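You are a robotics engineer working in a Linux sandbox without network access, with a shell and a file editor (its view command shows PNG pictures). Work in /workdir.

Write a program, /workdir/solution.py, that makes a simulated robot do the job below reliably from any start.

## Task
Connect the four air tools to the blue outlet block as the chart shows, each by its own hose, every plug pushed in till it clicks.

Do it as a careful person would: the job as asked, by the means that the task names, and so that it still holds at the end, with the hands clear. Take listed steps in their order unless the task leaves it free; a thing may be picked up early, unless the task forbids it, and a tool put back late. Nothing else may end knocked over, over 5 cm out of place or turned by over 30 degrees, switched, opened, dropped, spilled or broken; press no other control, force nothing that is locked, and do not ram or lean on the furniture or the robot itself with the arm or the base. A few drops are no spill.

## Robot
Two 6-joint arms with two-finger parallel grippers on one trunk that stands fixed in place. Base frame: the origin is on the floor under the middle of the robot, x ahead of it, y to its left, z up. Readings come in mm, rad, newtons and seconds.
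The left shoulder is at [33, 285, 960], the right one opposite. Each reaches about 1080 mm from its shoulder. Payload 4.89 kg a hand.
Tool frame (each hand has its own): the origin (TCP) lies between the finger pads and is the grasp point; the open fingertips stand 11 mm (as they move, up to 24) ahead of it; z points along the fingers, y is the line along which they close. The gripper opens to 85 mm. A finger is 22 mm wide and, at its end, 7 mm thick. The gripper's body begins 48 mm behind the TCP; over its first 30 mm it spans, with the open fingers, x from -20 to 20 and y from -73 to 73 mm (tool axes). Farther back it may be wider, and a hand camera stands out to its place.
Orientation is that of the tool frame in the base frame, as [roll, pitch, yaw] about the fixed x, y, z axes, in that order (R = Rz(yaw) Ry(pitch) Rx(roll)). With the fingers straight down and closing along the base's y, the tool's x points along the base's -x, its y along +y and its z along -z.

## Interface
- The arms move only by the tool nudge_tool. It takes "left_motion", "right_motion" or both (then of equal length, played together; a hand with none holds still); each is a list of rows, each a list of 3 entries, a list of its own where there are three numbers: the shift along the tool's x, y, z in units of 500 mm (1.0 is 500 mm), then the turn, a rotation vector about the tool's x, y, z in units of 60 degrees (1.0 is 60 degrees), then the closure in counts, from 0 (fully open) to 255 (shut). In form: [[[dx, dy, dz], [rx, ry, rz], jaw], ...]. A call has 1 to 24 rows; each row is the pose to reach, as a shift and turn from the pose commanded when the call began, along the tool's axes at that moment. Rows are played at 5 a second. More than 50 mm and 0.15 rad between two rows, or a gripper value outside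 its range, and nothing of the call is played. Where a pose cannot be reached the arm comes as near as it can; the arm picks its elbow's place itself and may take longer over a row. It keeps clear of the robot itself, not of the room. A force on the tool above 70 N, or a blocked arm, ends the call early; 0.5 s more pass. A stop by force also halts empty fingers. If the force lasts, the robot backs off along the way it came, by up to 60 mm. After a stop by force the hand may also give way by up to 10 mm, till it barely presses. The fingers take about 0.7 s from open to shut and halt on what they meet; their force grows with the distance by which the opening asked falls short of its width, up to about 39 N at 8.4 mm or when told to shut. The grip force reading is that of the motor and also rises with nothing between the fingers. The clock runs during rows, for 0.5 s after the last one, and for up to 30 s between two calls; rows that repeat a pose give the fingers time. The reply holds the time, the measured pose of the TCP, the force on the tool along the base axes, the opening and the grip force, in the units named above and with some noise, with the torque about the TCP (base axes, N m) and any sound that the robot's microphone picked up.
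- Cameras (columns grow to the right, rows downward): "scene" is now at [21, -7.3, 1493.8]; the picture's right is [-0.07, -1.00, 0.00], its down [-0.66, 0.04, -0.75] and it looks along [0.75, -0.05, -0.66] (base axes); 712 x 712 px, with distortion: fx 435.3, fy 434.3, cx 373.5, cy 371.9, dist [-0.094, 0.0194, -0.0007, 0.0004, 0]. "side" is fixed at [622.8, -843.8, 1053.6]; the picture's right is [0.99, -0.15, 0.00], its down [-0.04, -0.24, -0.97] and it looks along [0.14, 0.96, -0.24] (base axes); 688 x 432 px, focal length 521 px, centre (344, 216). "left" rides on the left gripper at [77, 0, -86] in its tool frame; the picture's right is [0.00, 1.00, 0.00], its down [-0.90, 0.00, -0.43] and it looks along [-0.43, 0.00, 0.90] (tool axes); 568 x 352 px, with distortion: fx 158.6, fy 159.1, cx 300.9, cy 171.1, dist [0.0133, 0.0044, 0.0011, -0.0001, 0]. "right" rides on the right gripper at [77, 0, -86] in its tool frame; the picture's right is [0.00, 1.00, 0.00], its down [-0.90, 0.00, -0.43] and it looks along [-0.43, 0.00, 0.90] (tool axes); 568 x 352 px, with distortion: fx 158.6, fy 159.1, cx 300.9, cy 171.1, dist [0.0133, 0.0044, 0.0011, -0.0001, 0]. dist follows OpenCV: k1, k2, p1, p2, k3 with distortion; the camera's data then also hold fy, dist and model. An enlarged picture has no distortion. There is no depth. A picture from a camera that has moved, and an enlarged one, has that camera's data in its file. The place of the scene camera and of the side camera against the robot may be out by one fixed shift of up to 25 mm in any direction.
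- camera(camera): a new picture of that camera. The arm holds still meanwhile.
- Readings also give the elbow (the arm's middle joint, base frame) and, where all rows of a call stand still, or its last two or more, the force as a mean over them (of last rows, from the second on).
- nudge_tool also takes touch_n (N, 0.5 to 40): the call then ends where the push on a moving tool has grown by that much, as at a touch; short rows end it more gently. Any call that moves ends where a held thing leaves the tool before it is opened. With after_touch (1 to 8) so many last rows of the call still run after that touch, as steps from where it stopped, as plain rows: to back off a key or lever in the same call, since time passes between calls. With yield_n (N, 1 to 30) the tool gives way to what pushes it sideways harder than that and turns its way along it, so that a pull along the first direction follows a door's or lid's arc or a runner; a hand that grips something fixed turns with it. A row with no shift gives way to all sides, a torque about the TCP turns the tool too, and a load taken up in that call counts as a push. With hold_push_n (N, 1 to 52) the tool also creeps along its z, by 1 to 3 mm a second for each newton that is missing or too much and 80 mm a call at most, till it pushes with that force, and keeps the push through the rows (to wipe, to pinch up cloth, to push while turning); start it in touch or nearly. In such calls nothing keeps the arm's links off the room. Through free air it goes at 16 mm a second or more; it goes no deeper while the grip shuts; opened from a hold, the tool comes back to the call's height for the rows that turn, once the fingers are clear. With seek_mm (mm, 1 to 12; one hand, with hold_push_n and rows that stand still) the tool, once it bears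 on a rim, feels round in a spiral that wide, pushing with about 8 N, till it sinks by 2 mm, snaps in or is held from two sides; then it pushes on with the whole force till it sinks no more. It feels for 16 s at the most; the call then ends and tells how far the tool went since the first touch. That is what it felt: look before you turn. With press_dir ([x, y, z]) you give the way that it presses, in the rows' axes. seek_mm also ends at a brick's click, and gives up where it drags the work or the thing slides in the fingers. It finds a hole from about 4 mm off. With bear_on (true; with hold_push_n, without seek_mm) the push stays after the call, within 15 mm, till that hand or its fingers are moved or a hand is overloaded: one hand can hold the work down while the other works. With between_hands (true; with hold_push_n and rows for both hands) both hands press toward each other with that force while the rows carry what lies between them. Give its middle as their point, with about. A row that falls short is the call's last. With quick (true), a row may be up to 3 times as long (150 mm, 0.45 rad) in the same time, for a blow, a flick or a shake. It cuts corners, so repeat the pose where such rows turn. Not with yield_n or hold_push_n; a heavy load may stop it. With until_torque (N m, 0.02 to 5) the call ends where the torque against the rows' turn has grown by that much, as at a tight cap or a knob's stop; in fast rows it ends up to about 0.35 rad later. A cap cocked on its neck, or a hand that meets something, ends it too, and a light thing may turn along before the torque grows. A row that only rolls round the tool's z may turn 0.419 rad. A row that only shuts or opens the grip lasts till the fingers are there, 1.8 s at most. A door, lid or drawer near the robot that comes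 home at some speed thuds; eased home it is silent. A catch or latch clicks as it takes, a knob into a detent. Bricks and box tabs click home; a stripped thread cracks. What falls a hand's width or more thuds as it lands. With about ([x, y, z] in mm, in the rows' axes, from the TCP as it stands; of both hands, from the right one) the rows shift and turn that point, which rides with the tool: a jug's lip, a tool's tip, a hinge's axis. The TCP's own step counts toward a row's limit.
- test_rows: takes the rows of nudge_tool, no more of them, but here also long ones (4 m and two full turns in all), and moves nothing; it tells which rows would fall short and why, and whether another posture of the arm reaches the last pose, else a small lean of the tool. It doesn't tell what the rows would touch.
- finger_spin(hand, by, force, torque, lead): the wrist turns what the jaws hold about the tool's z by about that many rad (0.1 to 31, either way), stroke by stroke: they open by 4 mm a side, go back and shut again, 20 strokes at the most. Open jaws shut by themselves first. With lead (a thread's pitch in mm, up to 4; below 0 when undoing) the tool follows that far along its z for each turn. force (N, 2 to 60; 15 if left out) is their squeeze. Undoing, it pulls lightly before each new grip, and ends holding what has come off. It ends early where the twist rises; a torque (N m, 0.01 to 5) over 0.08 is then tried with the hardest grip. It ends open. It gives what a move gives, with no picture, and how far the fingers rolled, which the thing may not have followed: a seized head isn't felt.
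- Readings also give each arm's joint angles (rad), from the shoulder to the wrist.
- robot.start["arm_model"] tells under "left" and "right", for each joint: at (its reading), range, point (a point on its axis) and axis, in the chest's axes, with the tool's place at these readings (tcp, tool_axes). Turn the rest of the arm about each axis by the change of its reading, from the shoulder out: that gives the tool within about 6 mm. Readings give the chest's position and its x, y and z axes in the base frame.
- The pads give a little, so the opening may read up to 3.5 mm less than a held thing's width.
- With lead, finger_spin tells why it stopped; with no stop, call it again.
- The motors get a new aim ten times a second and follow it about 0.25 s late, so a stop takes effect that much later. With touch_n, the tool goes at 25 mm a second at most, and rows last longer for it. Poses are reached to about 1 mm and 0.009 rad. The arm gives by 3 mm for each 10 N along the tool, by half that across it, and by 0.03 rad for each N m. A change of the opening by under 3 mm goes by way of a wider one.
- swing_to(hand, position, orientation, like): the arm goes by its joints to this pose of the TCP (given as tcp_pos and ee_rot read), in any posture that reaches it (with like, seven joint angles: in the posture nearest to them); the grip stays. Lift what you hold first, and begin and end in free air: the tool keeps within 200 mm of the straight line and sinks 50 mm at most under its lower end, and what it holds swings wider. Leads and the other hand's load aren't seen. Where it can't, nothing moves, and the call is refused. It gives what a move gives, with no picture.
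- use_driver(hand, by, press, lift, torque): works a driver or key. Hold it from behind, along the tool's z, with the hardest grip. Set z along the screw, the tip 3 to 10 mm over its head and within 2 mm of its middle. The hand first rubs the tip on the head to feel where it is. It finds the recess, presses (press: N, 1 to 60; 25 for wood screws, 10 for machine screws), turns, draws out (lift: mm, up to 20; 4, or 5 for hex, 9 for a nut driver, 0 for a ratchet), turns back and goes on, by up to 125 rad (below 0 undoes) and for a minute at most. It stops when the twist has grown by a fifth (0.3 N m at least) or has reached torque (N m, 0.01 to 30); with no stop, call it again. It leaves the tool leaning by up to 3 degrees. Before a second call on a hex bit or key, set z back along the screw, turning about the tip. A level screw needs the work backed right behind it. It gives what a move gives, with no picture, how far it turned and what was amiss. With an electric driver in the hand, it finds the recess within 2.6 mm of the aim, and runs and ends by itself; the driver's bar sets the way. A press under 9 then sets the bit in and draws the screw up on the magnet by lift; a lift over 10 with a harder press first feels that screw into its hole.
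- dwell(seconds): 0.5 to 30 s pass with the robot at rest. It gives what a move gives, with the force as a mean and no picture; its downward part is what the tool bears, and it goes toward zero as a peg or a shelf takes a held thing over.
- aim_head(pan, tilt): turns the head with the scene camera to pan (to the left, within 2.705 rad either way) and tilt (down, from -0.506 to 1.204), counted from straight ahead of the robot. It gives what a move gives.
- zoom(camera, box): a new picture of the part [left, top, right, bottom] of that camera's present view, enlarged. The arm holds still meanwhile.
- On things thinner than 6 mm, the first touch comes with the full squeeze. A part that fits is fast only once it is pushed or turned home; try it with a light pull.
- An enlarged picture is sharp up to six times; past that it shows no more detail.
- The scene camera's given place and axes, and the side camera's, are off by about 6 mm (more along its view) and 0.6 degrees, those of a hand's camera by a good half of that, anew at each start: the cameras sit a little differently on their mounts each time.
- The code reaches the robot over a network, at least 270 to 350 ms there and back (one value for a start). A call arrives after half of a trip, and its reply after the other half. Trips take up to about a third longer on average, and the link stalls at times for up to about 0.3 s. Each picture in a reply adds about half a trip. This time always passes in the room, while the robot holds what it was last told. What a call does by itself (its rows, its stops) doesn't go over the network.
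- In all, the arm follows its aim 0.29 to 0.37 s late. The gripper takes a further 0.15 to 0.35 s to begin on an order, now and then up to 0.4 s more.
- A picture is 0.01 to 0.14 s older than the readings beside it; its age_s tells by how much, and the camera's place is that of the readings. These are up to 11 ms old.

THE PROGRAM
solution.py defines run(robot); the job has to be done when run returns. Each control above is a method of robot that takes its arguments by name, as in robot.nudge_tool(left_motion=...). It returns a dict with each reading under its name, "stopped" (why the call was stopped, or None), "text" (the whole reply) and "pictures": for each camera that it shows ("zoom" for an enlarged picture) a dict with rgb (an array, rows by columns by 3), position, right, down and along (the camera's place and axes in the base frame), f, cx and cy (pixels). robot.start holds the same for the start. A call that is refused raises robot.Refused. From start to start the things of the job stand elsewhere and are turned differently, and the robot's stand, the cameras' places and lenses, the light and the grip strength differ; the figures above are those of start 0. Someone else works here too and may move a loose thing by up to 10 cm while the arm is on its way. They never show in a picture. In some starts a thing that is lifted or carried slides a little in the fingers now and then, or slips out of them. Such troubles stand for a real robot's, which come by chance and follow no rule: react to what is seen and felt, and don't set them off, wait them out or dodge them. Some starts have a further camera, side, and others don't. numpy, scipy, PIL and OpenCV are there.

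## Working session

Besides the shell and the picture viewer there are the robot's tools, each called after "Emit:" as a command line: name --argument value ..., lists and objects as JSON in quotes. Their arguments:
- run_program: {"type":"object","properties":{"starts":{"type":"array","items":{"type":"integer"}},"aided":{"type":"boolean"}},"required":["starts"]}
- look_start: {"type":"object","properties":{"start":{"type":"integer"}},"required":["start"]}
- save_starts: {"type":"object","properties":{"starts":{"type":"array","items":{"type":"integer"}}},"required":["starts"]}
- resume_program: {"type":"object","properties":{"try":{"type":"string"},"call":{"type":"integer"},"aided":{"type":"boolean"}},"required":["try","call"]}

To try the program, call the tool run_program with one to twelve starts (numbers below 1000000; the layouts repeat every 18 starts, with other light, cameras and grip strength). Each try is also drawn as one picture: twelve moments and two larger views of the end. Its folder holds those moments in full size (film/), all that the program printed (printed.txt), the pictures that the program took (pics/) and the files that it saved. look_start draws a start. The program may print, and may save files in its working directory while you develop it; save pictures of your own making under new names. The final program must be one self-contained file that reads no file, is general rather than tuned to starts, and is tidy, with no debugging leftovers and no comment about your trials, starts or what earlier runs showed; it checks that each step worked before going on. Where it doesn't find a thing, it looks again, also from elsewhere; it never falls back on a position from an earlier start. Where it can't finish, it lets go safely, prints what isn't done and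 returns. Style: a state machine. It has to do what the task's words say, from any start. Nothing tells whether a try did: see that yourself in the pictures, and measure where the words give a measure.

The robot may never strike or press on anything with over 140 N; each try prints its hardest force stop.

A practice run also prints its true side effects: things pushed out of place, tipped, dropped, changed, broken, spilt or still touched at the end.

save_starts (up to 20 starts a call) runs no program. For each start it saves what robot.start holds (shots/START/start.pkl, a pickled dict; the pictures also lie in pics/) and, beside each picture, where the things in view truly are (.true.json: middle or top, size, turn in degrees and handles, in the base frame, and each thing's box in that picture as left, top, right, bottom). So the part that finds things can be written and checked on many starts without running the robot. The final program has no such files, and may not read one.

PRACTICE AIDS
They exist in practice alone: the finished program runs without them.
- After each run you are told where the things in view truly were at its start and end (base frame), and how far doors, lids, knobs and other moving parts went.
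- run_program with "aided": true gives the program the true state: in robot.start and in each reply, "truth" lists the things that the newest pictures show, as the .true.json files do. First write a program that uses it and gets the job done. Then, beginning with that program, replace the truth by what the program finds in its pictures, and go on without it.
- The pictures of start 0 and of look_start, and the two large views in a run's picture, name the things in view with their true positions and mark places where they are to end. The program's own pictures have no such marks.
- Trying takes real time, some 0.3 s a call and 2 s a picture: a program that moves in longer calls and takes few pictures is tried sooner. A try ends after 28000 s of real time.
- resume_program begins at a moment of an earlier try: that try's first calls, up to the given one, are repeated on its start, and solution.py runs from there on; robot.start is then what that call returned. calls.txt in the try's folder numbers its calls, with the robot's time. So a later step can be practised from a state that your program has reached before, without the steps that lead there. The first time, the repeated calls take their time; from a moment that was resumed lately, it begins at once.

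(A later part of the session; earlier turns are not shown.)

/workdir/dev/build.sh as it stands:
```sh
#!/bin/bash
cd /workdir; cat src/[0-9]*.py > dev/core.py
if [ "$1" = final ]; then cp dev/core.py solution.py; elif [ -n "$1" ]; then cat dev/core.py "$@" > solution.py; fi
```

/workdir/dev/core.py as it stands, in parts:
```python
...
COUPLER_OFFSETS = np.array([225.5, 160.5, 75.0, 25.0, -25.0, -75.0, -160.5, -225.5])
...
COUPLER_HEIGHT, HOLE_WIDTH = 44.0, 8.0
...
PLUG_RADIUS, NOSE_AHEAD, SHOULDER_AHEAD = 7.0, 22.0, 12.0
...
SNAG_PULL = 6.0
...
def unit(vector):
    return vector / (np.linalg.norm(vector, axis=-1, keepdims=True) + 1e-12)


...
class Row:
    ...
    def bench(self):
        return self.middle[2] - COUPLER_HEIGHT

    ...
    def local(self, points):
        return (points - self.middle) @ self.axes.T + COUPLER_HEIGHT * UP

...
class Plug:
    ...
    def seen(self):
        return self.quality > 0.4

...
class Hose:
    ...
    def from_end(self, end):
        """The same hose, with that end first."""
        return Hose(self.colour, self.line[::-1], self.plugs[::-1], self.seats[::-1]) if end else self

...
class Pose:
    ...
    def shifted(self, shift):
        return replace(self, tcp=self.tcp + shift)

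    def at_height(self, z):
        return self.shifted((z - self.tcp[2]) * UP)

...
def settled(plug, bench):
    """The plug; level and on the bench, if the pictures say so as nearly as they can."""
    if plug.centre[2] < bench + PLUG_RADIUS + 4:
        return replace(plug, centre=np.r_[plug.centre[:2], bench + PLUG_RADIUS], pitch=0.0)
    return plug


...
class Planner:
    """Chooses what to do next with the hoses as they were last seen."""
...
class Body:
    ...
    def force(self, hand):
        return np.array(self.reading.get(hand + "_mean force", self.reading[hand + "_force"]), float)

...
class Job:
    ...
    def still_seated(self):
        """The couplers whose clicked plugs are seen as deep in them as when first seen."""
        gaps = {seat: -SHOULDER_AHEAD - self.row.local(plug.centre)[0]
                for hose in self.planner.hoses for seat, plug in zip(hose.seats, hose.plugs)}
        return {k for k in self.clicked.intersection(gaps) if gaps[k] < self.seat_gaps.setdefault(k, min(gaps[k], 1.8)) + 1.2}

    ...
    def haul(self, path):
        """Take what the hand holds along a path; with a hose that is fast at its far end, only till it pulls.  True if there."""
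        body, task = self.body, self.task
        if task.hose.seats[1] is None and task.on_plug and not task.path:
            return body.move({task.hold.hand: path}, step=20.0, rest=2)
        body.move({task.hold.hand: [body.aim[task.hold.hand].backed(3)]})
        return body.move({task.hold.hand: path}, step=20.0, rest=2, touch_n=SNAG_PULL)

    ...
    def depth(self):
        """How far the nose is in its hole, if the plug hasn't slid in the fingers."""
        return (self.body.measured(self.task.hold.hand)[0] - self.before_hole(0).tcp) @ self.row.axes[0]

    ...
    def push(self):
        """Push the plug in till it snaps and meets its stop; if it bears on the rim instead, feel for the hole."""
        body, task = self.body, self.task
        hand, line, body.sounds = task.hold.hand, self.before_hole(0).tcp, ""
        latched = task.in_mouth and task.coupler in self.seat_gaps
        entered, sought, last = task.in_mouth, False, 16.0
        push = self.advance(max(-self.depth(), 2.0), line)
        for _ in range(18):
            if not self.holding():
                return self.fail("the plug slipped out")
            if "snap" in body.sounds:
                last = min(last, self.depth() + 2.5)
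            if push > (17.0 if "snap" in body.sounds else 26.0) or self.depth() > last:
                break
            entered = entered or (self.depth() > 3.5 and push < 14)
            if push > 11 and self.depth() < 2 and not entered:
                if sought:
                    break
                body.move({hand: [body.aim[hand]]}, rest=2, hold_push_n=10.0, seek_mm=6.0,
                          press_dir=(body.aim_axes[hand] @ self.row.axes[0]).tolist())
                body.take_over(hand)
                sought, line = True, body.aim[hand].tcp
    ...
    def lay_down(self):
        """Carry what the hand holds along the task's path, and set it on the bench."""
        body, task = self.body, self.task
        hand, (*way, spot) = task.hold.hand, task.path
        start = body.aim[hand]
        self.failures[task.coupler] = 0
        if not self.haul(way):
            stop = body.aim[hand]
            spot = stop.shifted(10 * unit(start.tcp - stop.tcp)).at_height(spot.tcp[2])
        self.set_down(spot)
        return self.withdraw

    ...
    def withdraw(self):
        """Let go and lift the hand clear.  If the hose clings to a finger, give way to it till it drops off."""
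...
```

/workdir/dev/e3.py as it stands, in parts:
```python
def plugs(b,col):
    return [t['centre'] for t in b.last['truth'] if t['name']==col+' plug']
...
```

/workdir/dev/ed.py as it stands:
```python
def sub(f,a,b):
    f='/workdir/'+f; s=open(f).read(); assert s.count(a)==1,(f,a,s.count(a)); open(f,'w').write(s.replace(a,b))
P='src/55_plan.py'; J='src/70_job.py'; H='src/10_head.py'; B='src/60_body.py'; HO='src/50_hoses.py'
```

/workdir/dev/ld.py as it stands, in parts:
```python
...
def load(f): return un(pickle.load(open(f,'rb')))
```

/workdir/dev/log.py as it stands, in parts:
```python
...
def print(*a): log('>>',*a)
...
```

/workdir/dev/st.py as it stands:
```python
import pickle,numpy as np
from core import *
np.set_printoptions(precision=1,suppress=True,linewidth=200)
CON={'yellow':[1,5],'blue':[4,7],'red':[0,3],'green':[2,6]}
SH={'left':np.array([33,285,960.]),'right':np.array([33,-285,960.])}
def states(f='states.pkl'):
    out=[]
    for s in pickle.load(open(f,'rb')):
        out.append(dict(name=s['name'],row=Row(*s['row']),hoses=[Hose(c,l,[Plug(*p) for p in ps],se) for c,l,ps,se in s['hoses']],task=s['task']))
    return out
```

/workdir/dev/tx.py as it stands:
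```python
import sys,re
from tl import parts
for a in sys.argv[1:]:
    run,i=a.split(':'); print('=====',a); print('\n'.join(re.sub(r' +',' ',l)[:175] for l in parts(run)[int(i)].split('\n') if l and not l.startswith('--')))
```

View /workdir/dev/a.png

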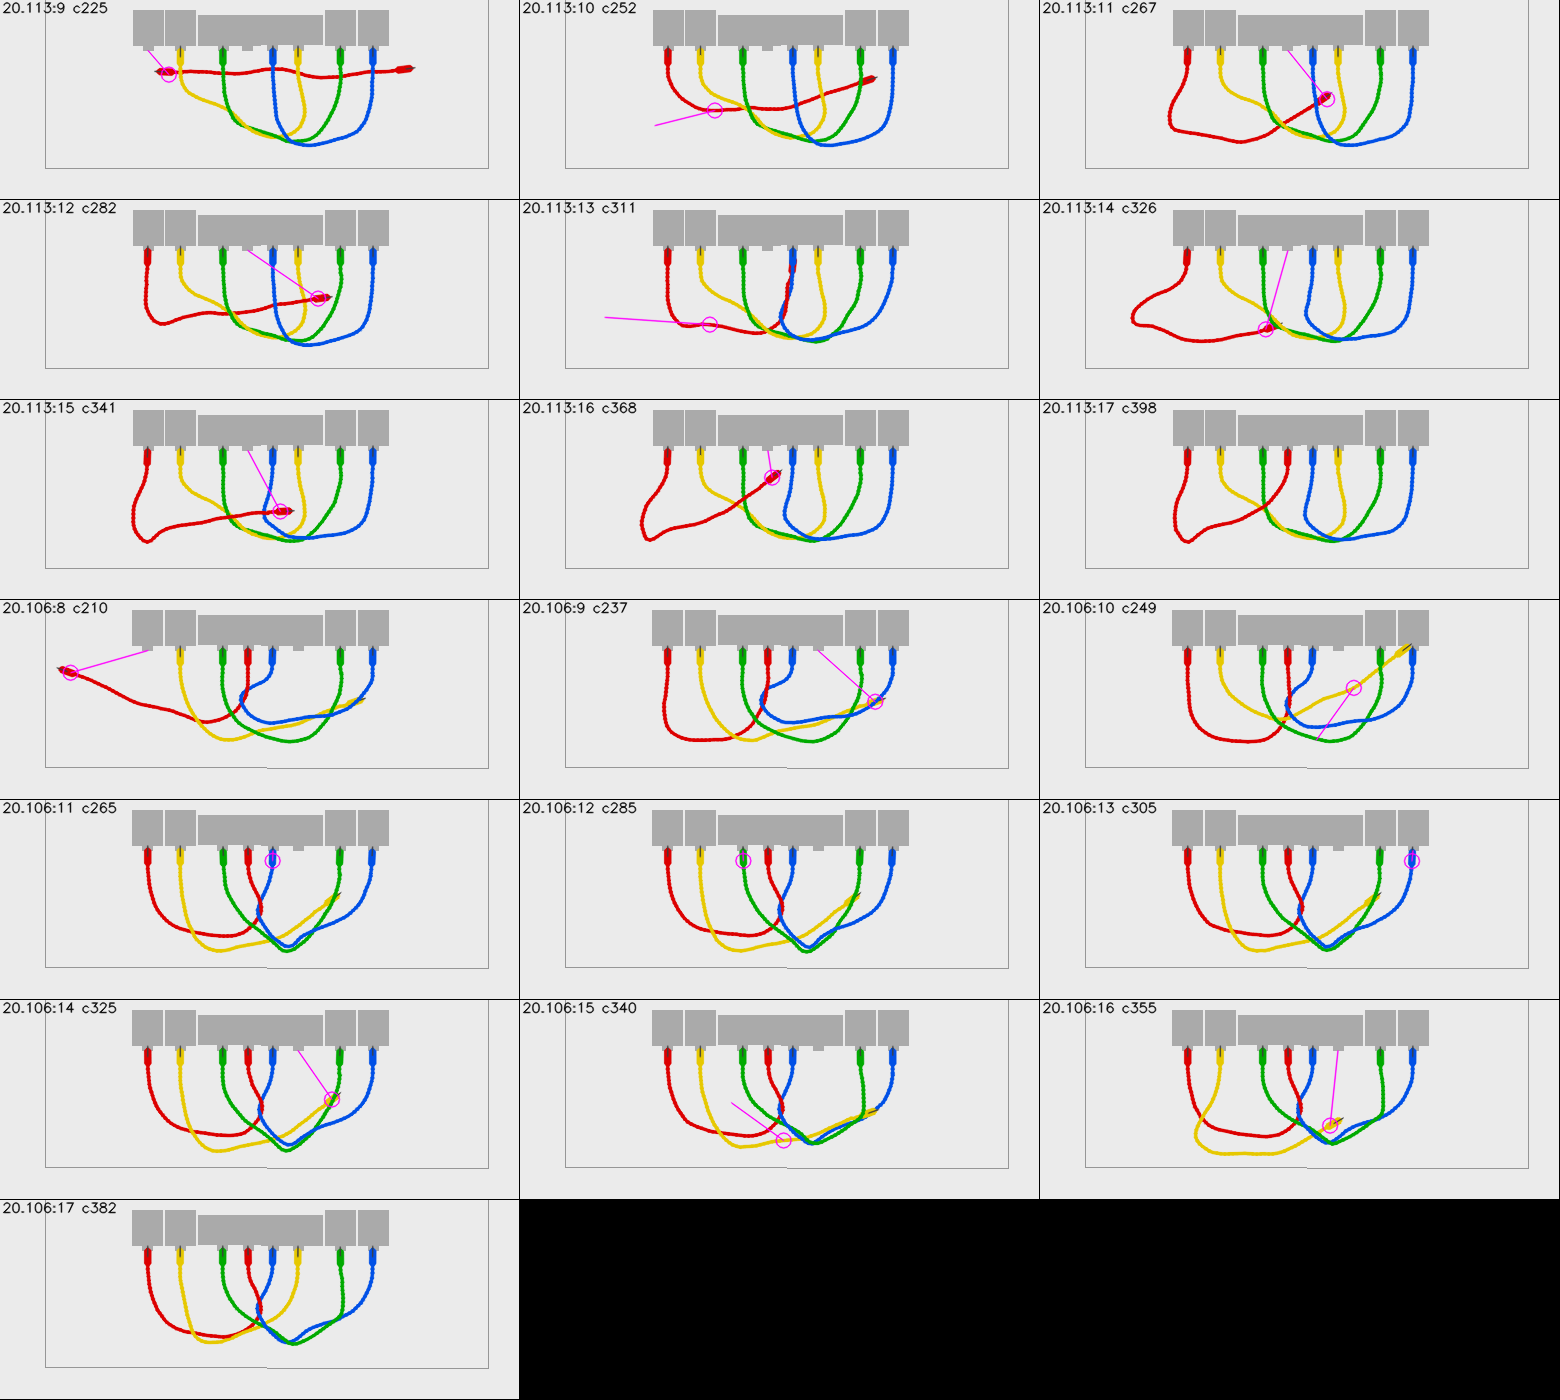

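```bash
cd /workdir/dev; export OMP_NUM_THREADS=1; cat > t33.py <<'E'
from st import *
import re
out=[]
for s in states('states2.pkl'):
    t=s['task']
    if not t or int(s['name'].split('.')[0])<14 or '-- push' not in t['txt'] or 'INMOUTH' in t['txt']: continue
    row=s['row']; P=Planner(row,SH,CON,s['hoses'])
    h=[h for w in P.hoses for h in (w,w.from_end(1)) if h.colour==t['colour'] and np.allclose(h.line[0],t['line'][0])][0]
    p=h.plugs[0]; z=row.local(p.centre)[2]
    push=re.search(r'-- push.*\n((?:   c.*\n)+)',t['txt']).group(1)
    F=np.array([x.split() for x in re.findall(r'F \[(.*?)\]',push)],float); X=np.array([x.split() for x in re.findall(r' [lr] \d+ +(?:\{.*?\} )?\[(.*?)\]',push)],float)
    L=push.split('\n'); sn=[i for i,l in enumerate(L) if 'snap' in l]
    peak=-F[:sn[0]+1 if sn else None,0].min()
    pl=re.findall(r'   place \[(.*?)\]',t['txt'])[-1].split()
    out.append((s['name'],z,math.degrees(p.pitch),bool(sn),peak,'seek' in push,X[-1,2]-X[0,2],F[-3:,2].mean(),len(F)-1-sn[0] if sn else -1,re.search(r'tilt \S+ lean \S+',t['txt']).group(0),pl[2]))
lev=[o for o in out if o[1]<7.6 and abs(o[2])<7]
print(len(out),'level',len(lev),'snap',np.mean([o[3] for o in lev]),'peak',np.percentile([o[4] for o in lev],[10,50,90,99]),'seek',sum(o[5] for o in lev),'steps after',np.bincount([o[8]+1 for o in lev]))
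for o in sorted(out,key=lambda o:o[2]):
    if o not in lev or not o[3] or o[5]: print('%-10s z%.1f p%.0f snap %d peak %.0f seek %d dz %.1f Fz %.1f after %d %s %s'%o)
E
python t33.py
```

```text
576 level 535 snap 0.9869158878504672 peak [13.1 14.5 16.2 17.8] seek 4 steps after [  7   4 288 233   3]
20.113:15  z10.5 p-17 snap 0 peak 29 seek 0 dz -0.1 Fz 4.5 after -1 tilt 0 lean 0 16.5
19.74:19   z10.4 p-17 snap 0 peak 20 seek 0 dz 0.1 Fz 1.9 after -1 tilt 6 lean 0 17.2
20.113:16  z13.2 p-16 snap 1 peak 23 seek 1 dz 3.6 Fz 2.5 after 0 tilt 6 lean 0 13.8
19.75:14   z12.6 p-15 snap 0 peak 19 seek 1 dz 3.7 Fz -2.2 after -1 tilt 0 lean 0 13.8
19.74:22   z10.1 p-14 snap 0 peak 22 seek 0 dz 0.5 Fz -1.3 after -1 tilt 6 lean 0 17.4
16.75:12   z12.0 p-14 snap 1 peak 17 seek 1 dz 4.9 Fz -0.5 after 1 tilt 0 lean 0 12.7
19.75:13   z7.2 p-13 snap 0 peak 19 seek 0 dz 1.3 Fz 2.9 after -1 tilt 0 lean 15 18.5
20.113:12  z9.8 p-12 snap 0 peak 30 seek 0 dz -0.5 Fz 1.9 after -1 tilt 0 lean 0 16.3
19.84:28   z12.4 p-12 snap 1 peak 21 seek 1 dz 3.7 Fz 0.9 after 0 tilt 0 lean 15 16.6
15.69:8    z29.7 p-11 snap 1 peak 17 seek 1 dz 2.6 Fz 1.1 after 1 tilt 0 lean -15 17.6
16.72:18   z13.5 p-10 snap 0 peak 25 seek 1 dz -6.6 Fz -5.9 after -1 tilt 0 lean 0 15.3
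19.72:20   z8.9 p-10 snap 1 peak 24 seek 0 dz 0.6 Fz 3.1 after 0 tilt 6 lean 0 18.
15.62:7    z29.9 p-10 snap 1 peak 16 seek 0 dz 0.4 Fz 1.2 after 2 tilt 0 lean 0 13.2
19.73:13   z7.8 p-9 snap 0 peak 20 seek 1 dz 2.1 Fz -5.5 after -1 tilt 0 lean 0 15.1
14.44:17   z10.9 p-9 snap 0 peak 28 seek 0 dz 2.3 Fz 3.3 after -1 tilt 0 lean 15 18.8
16.83:33   z7.2 p-8 snap 1 peak 13 seek 0 dz -0.5 Fz 3.2 after 2 tilt 0 lean 0 16.3
19.86:10   z10.3 p-8 snap 0 peak 28 seek 0 dz 1.5 Fz 1.9 after -1 tilt 0 lean 0 16.6
14.39:9    z7.0 p-7 snap 1 peak 14 seek 0 dz 0.9 Fz 1.7 after 2 tilt 0 lean 0 16.6
14.46:11   z7.0 p-7 snap 1 peak 14 seek 0 dz 0.7 Fz 2.3 after 2 tilt 0 lean 15 19.9
15.69:6    z19.5 p-7 snap 0 peak 20 seek 0 dz -1.3 Fz -2.6 after -1 tilt 0 lean 0 13.6
19.82:10   z7.3 p-7 snap 1 peak 18 seek 0 dz -0.3 Fz 1.5 after 1 tilt 0 lean 0 16.4
15.61:12   z8.4 p-7 snap 1 peak 18 seek 0 dz 0.8 Fz 3.2 after 1 tilt 0 lean 0 16.5
19.86:17   z8.1 p-5 snap 1 peak 16 seek 0 dz 0.0 Fz -0.3 after 1 tilt 0 lean -15 20.
19.86:3    z7.7 p-4 snap 1 peak 13 seek 0 dz 1.1 Fz 2.5 after 1 tilt 12 lean 0 20.2
20.104:3   z7.0 p-3 snap 1 peak 17 seek 1 dz 2.2 Fz 0.7 after 1 tilt 12 lean 0 19.3
19.74:20   z14.3 p-2 snap 0 peak 22 seek 0 dz 1.8 Fz -0.7 after -1 tilt 6 lean 15 18.2
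18.97:0    z7.0 p-2 snap 0 peak 16 seek 0 dz -0.7 Fz -1.7 after -1 tilt 0 lean 0 16.5
20.111:9   z9.5 p-2 snap 1 peak 16 seek 0 dz -1.0 Fz -0.2 after 1 tilt 0 lean 15 20.5
15.67:4    z7.0 p-1 snap 1 peak 16 seek 1 dz -4.6 Fz 1.1 after 2 tilt 0 lean 0 15.8
18.91:2    z7.3 p-1 snap 0 peak 16 seek 0 dz -1.0 Fz -1.5 after -1 tilt 0 lean 15 19.
18.91:8    z7.0 p-0 snap 0 peak 16 seek 0 dz -0.5 Fz -0.6 after -1 tilt 0 lean 0 16.6
18.94:1    z7.0 p-0 snap 0 peak 17 seek 0 dz 0.4 Fz -4.1 after -1 tilt 0 lean 0 15.8
18.91:12   z8.2 p-0 snap 1 peak 13 seek 0 dz -1.3 Fz 0.8 after 2 tilt 0 lean 0 16.4
16.78:18   z8.6 p0 snap 1 peak 16 seek 0 dz 0.2 Fz 0.9 after 1 tilt 0 lean 0 15.6
20.108:2   z7.8 p1 snap 1 peak 14 seek 0 dz -0.1 Fz 3.1 after 1 tilt 0 lean 15 19.8
18.93:4    z8.0 p1 snap 1 peak 16 seek 0 dz -1.0 Fz 2.0 after 2 tilt 0 lean 0 16.5
16.73:15   z18.4 p1 snap 1 peak 15 seek 0 dz -0.4 Fz -0.5 after 2 tilt 0 lean 0 13.7
18.98:2    z7.0 p2 snap 1 peak 14 seek 1 dz 1.5 Fz 1.5 after 2 tilt 0 lean 0 16.2
18.91:10   z7.0 p2 snap 0 peak 20 seek 0 dz -1.3 Fz -1.3 after -1 tilt 0 lean 0 16.5
19.74:5    z7.0 p2 snap 0 peak 21 seek 0 dz 0.5 Fz -0.0 after -1 tilt 12 lean 0 19.8
16.73:2    z7.0 p2 snap 1 peak 19 seek 1 dz 6.2 Fz 0.1 after 0 tilt 0 lean 15 19.5
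18.91:13   z7.0 p3 snap 0 peak 16 seek 0 dz 0.0 Fz -1.7 after -1 tilt 0 lean 0 16.5
19.75:3    z7.8 p3 snap 1 peak 13 seek 0 dz -0.4 Fz 2.0 after 1 tilt 0 lean 0 15.3
19.74:12   z7.7 p3 snap 1 peak 15 seek 0 dz -0.1 Fz 1.1 after 1 tilt 0 lean 0 15.4
14.43:10   z8.2 p6 snap 1 peak 13 seek 0 dz 0.7 Fz 0.5 after 1 tilt 0 lean 0 16.7
14.37:8    z7.0 p7 snap 1 peak 16 seek 0 dz 1.4 Fz 1.9 after 1 tilt 0 lean 0 16.8
14.51:2    z7.0 p7 snap 1 peak 15 seek 0 dz 0.5 Fz 1.7 after 2 tilt 0 lean 0 15.6
14.41:8    z10.8 p8 snap 0 peak 32 seek 0 dz 0.3 Fz 0.2 after -1 tilt 0 lean 0 16.4
18.98:5    z7.0 p8 snap 1 peak 16 seek 0 dz 2.1 Fz 3.6 after 2 tilt 0 lean -15 20.
14.51:13   z7.0 p8 snap 1 peak 15 seek 0 dz -0.1 Fz 3.4 after 2 tilt 0 lean 0 15.6
15.65:6    z8.8 p10 snap 1 peak 14 seek 0 dz 0.1 Fz 0.8 after 2 tilt 0 lean 15 20.5
18.98:13   z25.3 p13 snap 1 peak 14 seek 0 dz -0.1 Fz -4.0 after 2 tilt 0 lean 15 18.3
```

```bash
cd /workdir/dev; for s in 20.106:10 20.107:9 19.80:14 19.80:16; do python tx.py $s | grep -v "^ \(yellow\|blue\|red\|green\)" | cut -c1-140; done; python - <<'E'
import pickle,re
S=pickle.load(open('states2.pkl','rb'))
n=0;bad=[]
for s in S:
    t=s['task']
    if t and int(s['name'].split('.')[0])>=17 and 'DRAW' in t['txt']:
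        n+=1; w=re.search(r'-- withdraw.*\n((?:   c.*\n)+)',t['txt']).group(1)
        F=[sum(float(v)**2 for v in f.split())**.5 for f in re.findall(r'F \[(.*?)\]',w)]
        if max(F)>2.5: bad.append((s['name'],[round(f) for f in F],re.findall(r'gap (\S+)',w)[0]))
print(n,bad)
E
```

```text
===== 20.106:10
 c243 t466
 TASK yellow 5 right tilt 0 lean 0 hose place [ 0. 0. 21.] [ -74.9 -106.8 24. ] DRAW to [-179.6 -31.4 24. ]
 c252 t483 r 12 {'touch_n': 8.0} [807.1 -48.4 764. ] e [-1.6 -0.3 1.8] F [-1. 0.2 3.5] gap 13.9 
 c253 t484 r 2 [807.9 -48.2 764.6] e [-0.8 -0.1 -0.7] F [-1.1 0.4 2.3] gap 13.9 
 c254 t486 r 3 [807.9 -48.2 764.7] e [-0.8 -0.1 -0.6] F [-0.3 0.2 0.7] gap 4.2 
 place [-0.3 0. 20.3] grip 33.6
 c255 t487 r 1 [807.8 -47.3 766.7] e [-0.9 0.8 -1.6] F [ 0. -0.3 -0.2] gap 4.2 
 c256 t494 r 10 {'touch_n': 6.0} [708.3 24.1 784.5] e [ 4.6 -2.8 -2.8] F [ 4.6 -4.4 -0.3] gap 4.2 stopped in row 10 (right hand): the force 
 c257 t496 r 5 {'touch_n': 6.0} [715.7 18.5 765.5] e [-0.6 0.2 0.8] F [ 1. -0.2 0.5] gap 4.2 
 c258 t501 r 15 [719.9 17.1 862.9] e [ 3.6 -1.4 -2.8] F [13.4 -1.5 -7.1] gap 84.0 
 c259 t503 r 4 [741. 14.7 866.1] e [ 0. -0.1 0.4] F [ 0.3 0.1 -0.1] gap 85.2 
===== 20.107:9
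 c231 t464
 TASK red 3 right tilt 0 lean 0 hose place [ 0. 0. 21.] [-74. -57.3 24.3] DRAW to [-163.9 2.9 24. ]
 c240 t483 r 12 {'touch_n': 8.0} [808.3 -96.7 764.4] e [0. 1.4 2.5] F [-0.3 0.5 1.7] gap 14.4 
 c241 t484 r 2 [808.8 -97.6 764.3] e [ 0.5 0.5 -0.4] F [1.1 1.1 2.4] gap 14.4 
 c242 t486 r 3 [808.6 -98. 764.2] e [ 0.3 0.1 -0.5] F [-0.3 -0.1 2.6] gap 4.2 
 place [ 0. -0. 20.1] grip 27.0
 c243 t487 r 1 [808.4 -98. 767. ] e [ 0.1 0.1 -0.7] F [-0.8 1.1 0.5] gap 4.2 
 c244 t494 r 10 {'touch_n': 6.0} [720. -40.1 789.4] e [ 1.7 -2. 0.3] F [ 3.9 -1.6 -0.2] gap 4.2 
 c245 t496 r 5 {'touch_n': 6.0} [721.1 -39.6 769.3] e [ 2.8 -1.5 5.1] F [ 4.3 -1.6 0. ] gap 4.2 stopped in row 5 (right hand): the force on 
 c246 t502 r 15 [722.4 -41.8 860.7] e [ 1.5 -2.1 -4.5] F [ 7.8 -5.9 -6.2] gap 85.1 
 c247 t504 r 4 [738.7 -53.8 863. ] e [-1.9 1.4 -2.2] F [ 0.3 -0. -0.4] gap 85.1 
===== 19.80:14
 c315 t680
 TASK blue 7 left tilt 0 lean 0 hose place [ 0. 0. 21.] [-156.3 2.2 42.7] DRAW to [-172. -207.7 24. ]
 c324 t697 l 13 {'touch_n': 8.0} [625.8 62.5 780.6] e [-0.6 1.7 -0.2] F [-0.7 0.3 0. ] gap 14.0 
 c325 t699 l 2 [626.4 60.9 780.1] e [-0. 0.1 -0.6] F [-0.2 -0.2 0. ] gap 14.0 
 c326 t701 l 3 [626.5 60.9 780.1] e [ 0.1 0.1 -0.6] F [-0. 0.1 -0.1] gap 3.1 
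 place [ 0.2 -0. 17.1] grip 43.9
 c327 t702 l 1 [626.8 60. 782.4] e [ 0.4 -0.8 -1.3] F [0.9 0.8 0. ] gap 3.1 
 c328 t712 l 14 {'touch_n': 6.0} [ 613.3 -150.1 786.9] e [ 1.9 -0.9 -1.4] F [ 1. 2.1 -0.1] gap 3.1 
 c329 t714 l 5 {'touch_n': 6.0} [ 613. -150.2 764.2] e [ 1.6 -1. -0.4] F [0.7 3.1 1.6] gap 3.1 
 c330 t719 l 15 [ 613.1 -145.7 863. ] e [ 1.7 3.5 -2.6] F [ 2.6 7.7 -2.8] gap 84.7 
 c331 t721 l 4 [ 617.5 -124.9 864.6] e [ 0.4 -0.1 -1. ] F [ 0.5 0.8 -0.3] gap 85.0 
===== 19.80:16
 c351 t760
 TASK blue 7 right tilt 0 lean 0 hose place [ 0. 0. 21.] [-187. -115.5 26.8] DRAW to [ -97.7 -310.8 24. ]
 c360 t778 r 13 {'touch_n': 8.0} [596.6 -59.6 764.4] e [ 0.5 -2.6 -0.6] F [ 0.1 0.4 -0.4] gap 14.0 
 c361 t780 r 2 [596.3 -56.4 764.5] e [0.2 0.6 0.1] F [-0.1 0. 0.4] gap 14.0 
 c362 t782 r 3 [596.2 -56.4 764.4] e [0.1 0.6 0. ] F [-0.2 0.2 -0.1] gap 3.3 
 place [ 0.4 -0. 17.2] grip 43.4
 c363 t783 r 1 [596.1 -56.1 766.2] e [ 0. 0.9 -1.2] F [ 0.3 -0.3 0. ] gap 3.3 
 c364 t793 r 14 {'touch_n': 6.0} [ 682.3 -241.4 783.2] e [-3.8 10.6 0.6] F [ 0.4 3.1 -0.2] gap 3.3 stopped in row 13 (right hand): the force
 c365 t796 r 5 {'touch_n': 6.0} [ 677.1 -232.1 764.3] e [-1. 0.3 -0.3] F [-0.5 0.7 0. ] gap 3.3 
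 c366 t800 r 15 [ 676.8 -229.2 863.6] e [-1.2 3. -2. ] F [ 0.3 11.9 -3.5] gap 85.0 
 c367 t802 r 4 [ 677.3 -207.3 865. ] e [-0.6 -0.1 -0.6] F [-0.1 1.7 -0.5] gap 85.3 
 c368 t804 r 4 [ 671.3 -184.4 865.1] e [-0.9 -1.6 -0.5] F [-0. 0.9 -0.3] gap 85.3 
83 [('18.97:12', [5, 0], '85.1'), ('18.97:20', [6, 1], '85.3'), ('18.97:21', [6, 0], '85.2'), ('18.97:22', [4, 0], '85.2'), ('19.80:14', [9, 1], '84.7'), ('19.80:16', [12, 2, 1], '85.0'), ('20.106:10', [15, 0], '84.0'), ('20.107:9', [12, 0], '85.1')]
```

```bash
cd /workdir/dev; export OMP_NUM_THREADS=1; cat > e9.py <<'E'
from ed import *
sub(P,'''    """The plug; level and on the bench, if the pictures say so as nearly as they can."""
    if plug.centre[2] < bench + PLUG_RADIUS + 4:
        return replace''','''    """The plug, put right by what it rests on if it is low: it lies flat on the bench, or has its nose on it."""
    height = plug.centre[2] - bench
    if height < 15 and plug.pitch < -0.15:
        return replace(plug, pitch=-math.asin((max(height, PLUG_RADIUS) - HOLE_WIDTH / 2) / NOSE_AHEAD))
    if height < PLUG_RADIUS + 2.5:
        return replace''')
sub(J,"entered, sought, last = task.in_mouth, False, 16.0","entered, sought, deepest, hardest = task.in_mouth, False, 16.0, 26.0")
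sub(J,'''                last = min(last, self.depth() + 2.5)
            if push > (17.0 if "snap" in body.sounds else 26.0) or self.depth() > last:
''','''                deepest, hardest = min(deepest, self.depth() + 2.5), min(hardest, max(push + 3, 17.0))
            if push > hardest or self.depth() > deepest:
''')
sub(J,'''        """The couplers whose clicked plugs are seen as deep in them as when first seen."""
''','''        """The couplers whose clicked plugs are seen as deep in them as when first seen; the last check is the strictest."""
        leeway = 0.8 if len(self.clicked) == len(COUPLER_OFFSETS) else 1.2
''')
sub(J,"min(gaps[k], 1.8)) + 1.2}","min(gaps[k], 1.8)) + leeway}")
sub(J,'''        """Carry what the hand holds along the task's path, and set it on the bench."""''','''        """Carry what the hand holds along the task's path, and set it on the bench; a little way back if a hose is taut."""''')
sub(J,'''        if not self.haul(way):
            stop = body.aim[hand]
            spot = stop.shifted(10 * unit(start.tcp - stop.tcp)).at_height(spot.tcp[2])
''','''        if not self.haul(way) or np.linalg.norm(body.force(hand) - self.tare) > 0.6 * SNAG_PULL:
            stop = body.aim[hand]
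            back = min(30.0, math.dist(start.tcp, stop.tcp)) * unit(start.tcp - stop.tcp)
            spot = stop.shifted(back).at_height(spot.tcp[2])
''')
E
PYTHONPATH=. python e9.py; ./build.sh dev/log.py
```

```text
(no output)
```

```bash
cd /workdir; ls; ls src dev old; wc -l src/*.py solution.py; cat dev/build.sh
```

```text
dev
old
pics
runs
shots
solution.py
src
start0
dev:
a.png
b.png
ba.py
build.sh
conn.pkl
core.py
draw.py
drop.py
e1.py
e2.py
e3.py
e4.py
e5.py
e6.py
e7.py
e8.py
e9.py
ed.py
ev2.py
events.py
kin.py
ld.py
lib.py
lineups.pkl
log.py
m.py
m0.png
m1.png
m2.png
mont.py
pushes.py
st.py
states.pkl
states2.pkl
sv.py
sv2.py
t1.py
t10.py
t11.py
t12.py
t2.py
t20.py
t21.py
t22.py
t23.py
t24.py
t25.py
t26.py
t27.py
t28.py
t29.py
t3.py
t30.py
t31.py
t32.py
t33.py
t4.py
t5.py
t6.py
t7.py
t8.py
t9.py
tchart.py
tl.py
tools.py
top.py
tx.py
wire.py
x1.py
x2.py
x3.py
x4.py
x5.py

old:
src_009
src_012
src_013
src_014
src_015
src_016
src_017
src_018
src_019
src_020

src:
10_head.py
20_view.py
30_row.py
40_chart.py
50_hoses.py
55_plan.py
60_body.py
70_job.py
    95 src/10_head.py
   135 src/20_view.py
   125 src/30_row.py
   120 src/40_chart.py
   223 src/50_hoses.py
   484 src/55_plan.py
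   141 src/60_body.py
   390 src/70_job.py
  1780 solution.py
  3493 total
#!/bin/bash
cd /workdir; cat src/[0-9]*.py > dev/core.py
if [ "$1" = final ]; then cp dev/core.py solution.py; elif [ -n "$1" ]; then cat dev/core.py "$@" > solution.py; fi
```

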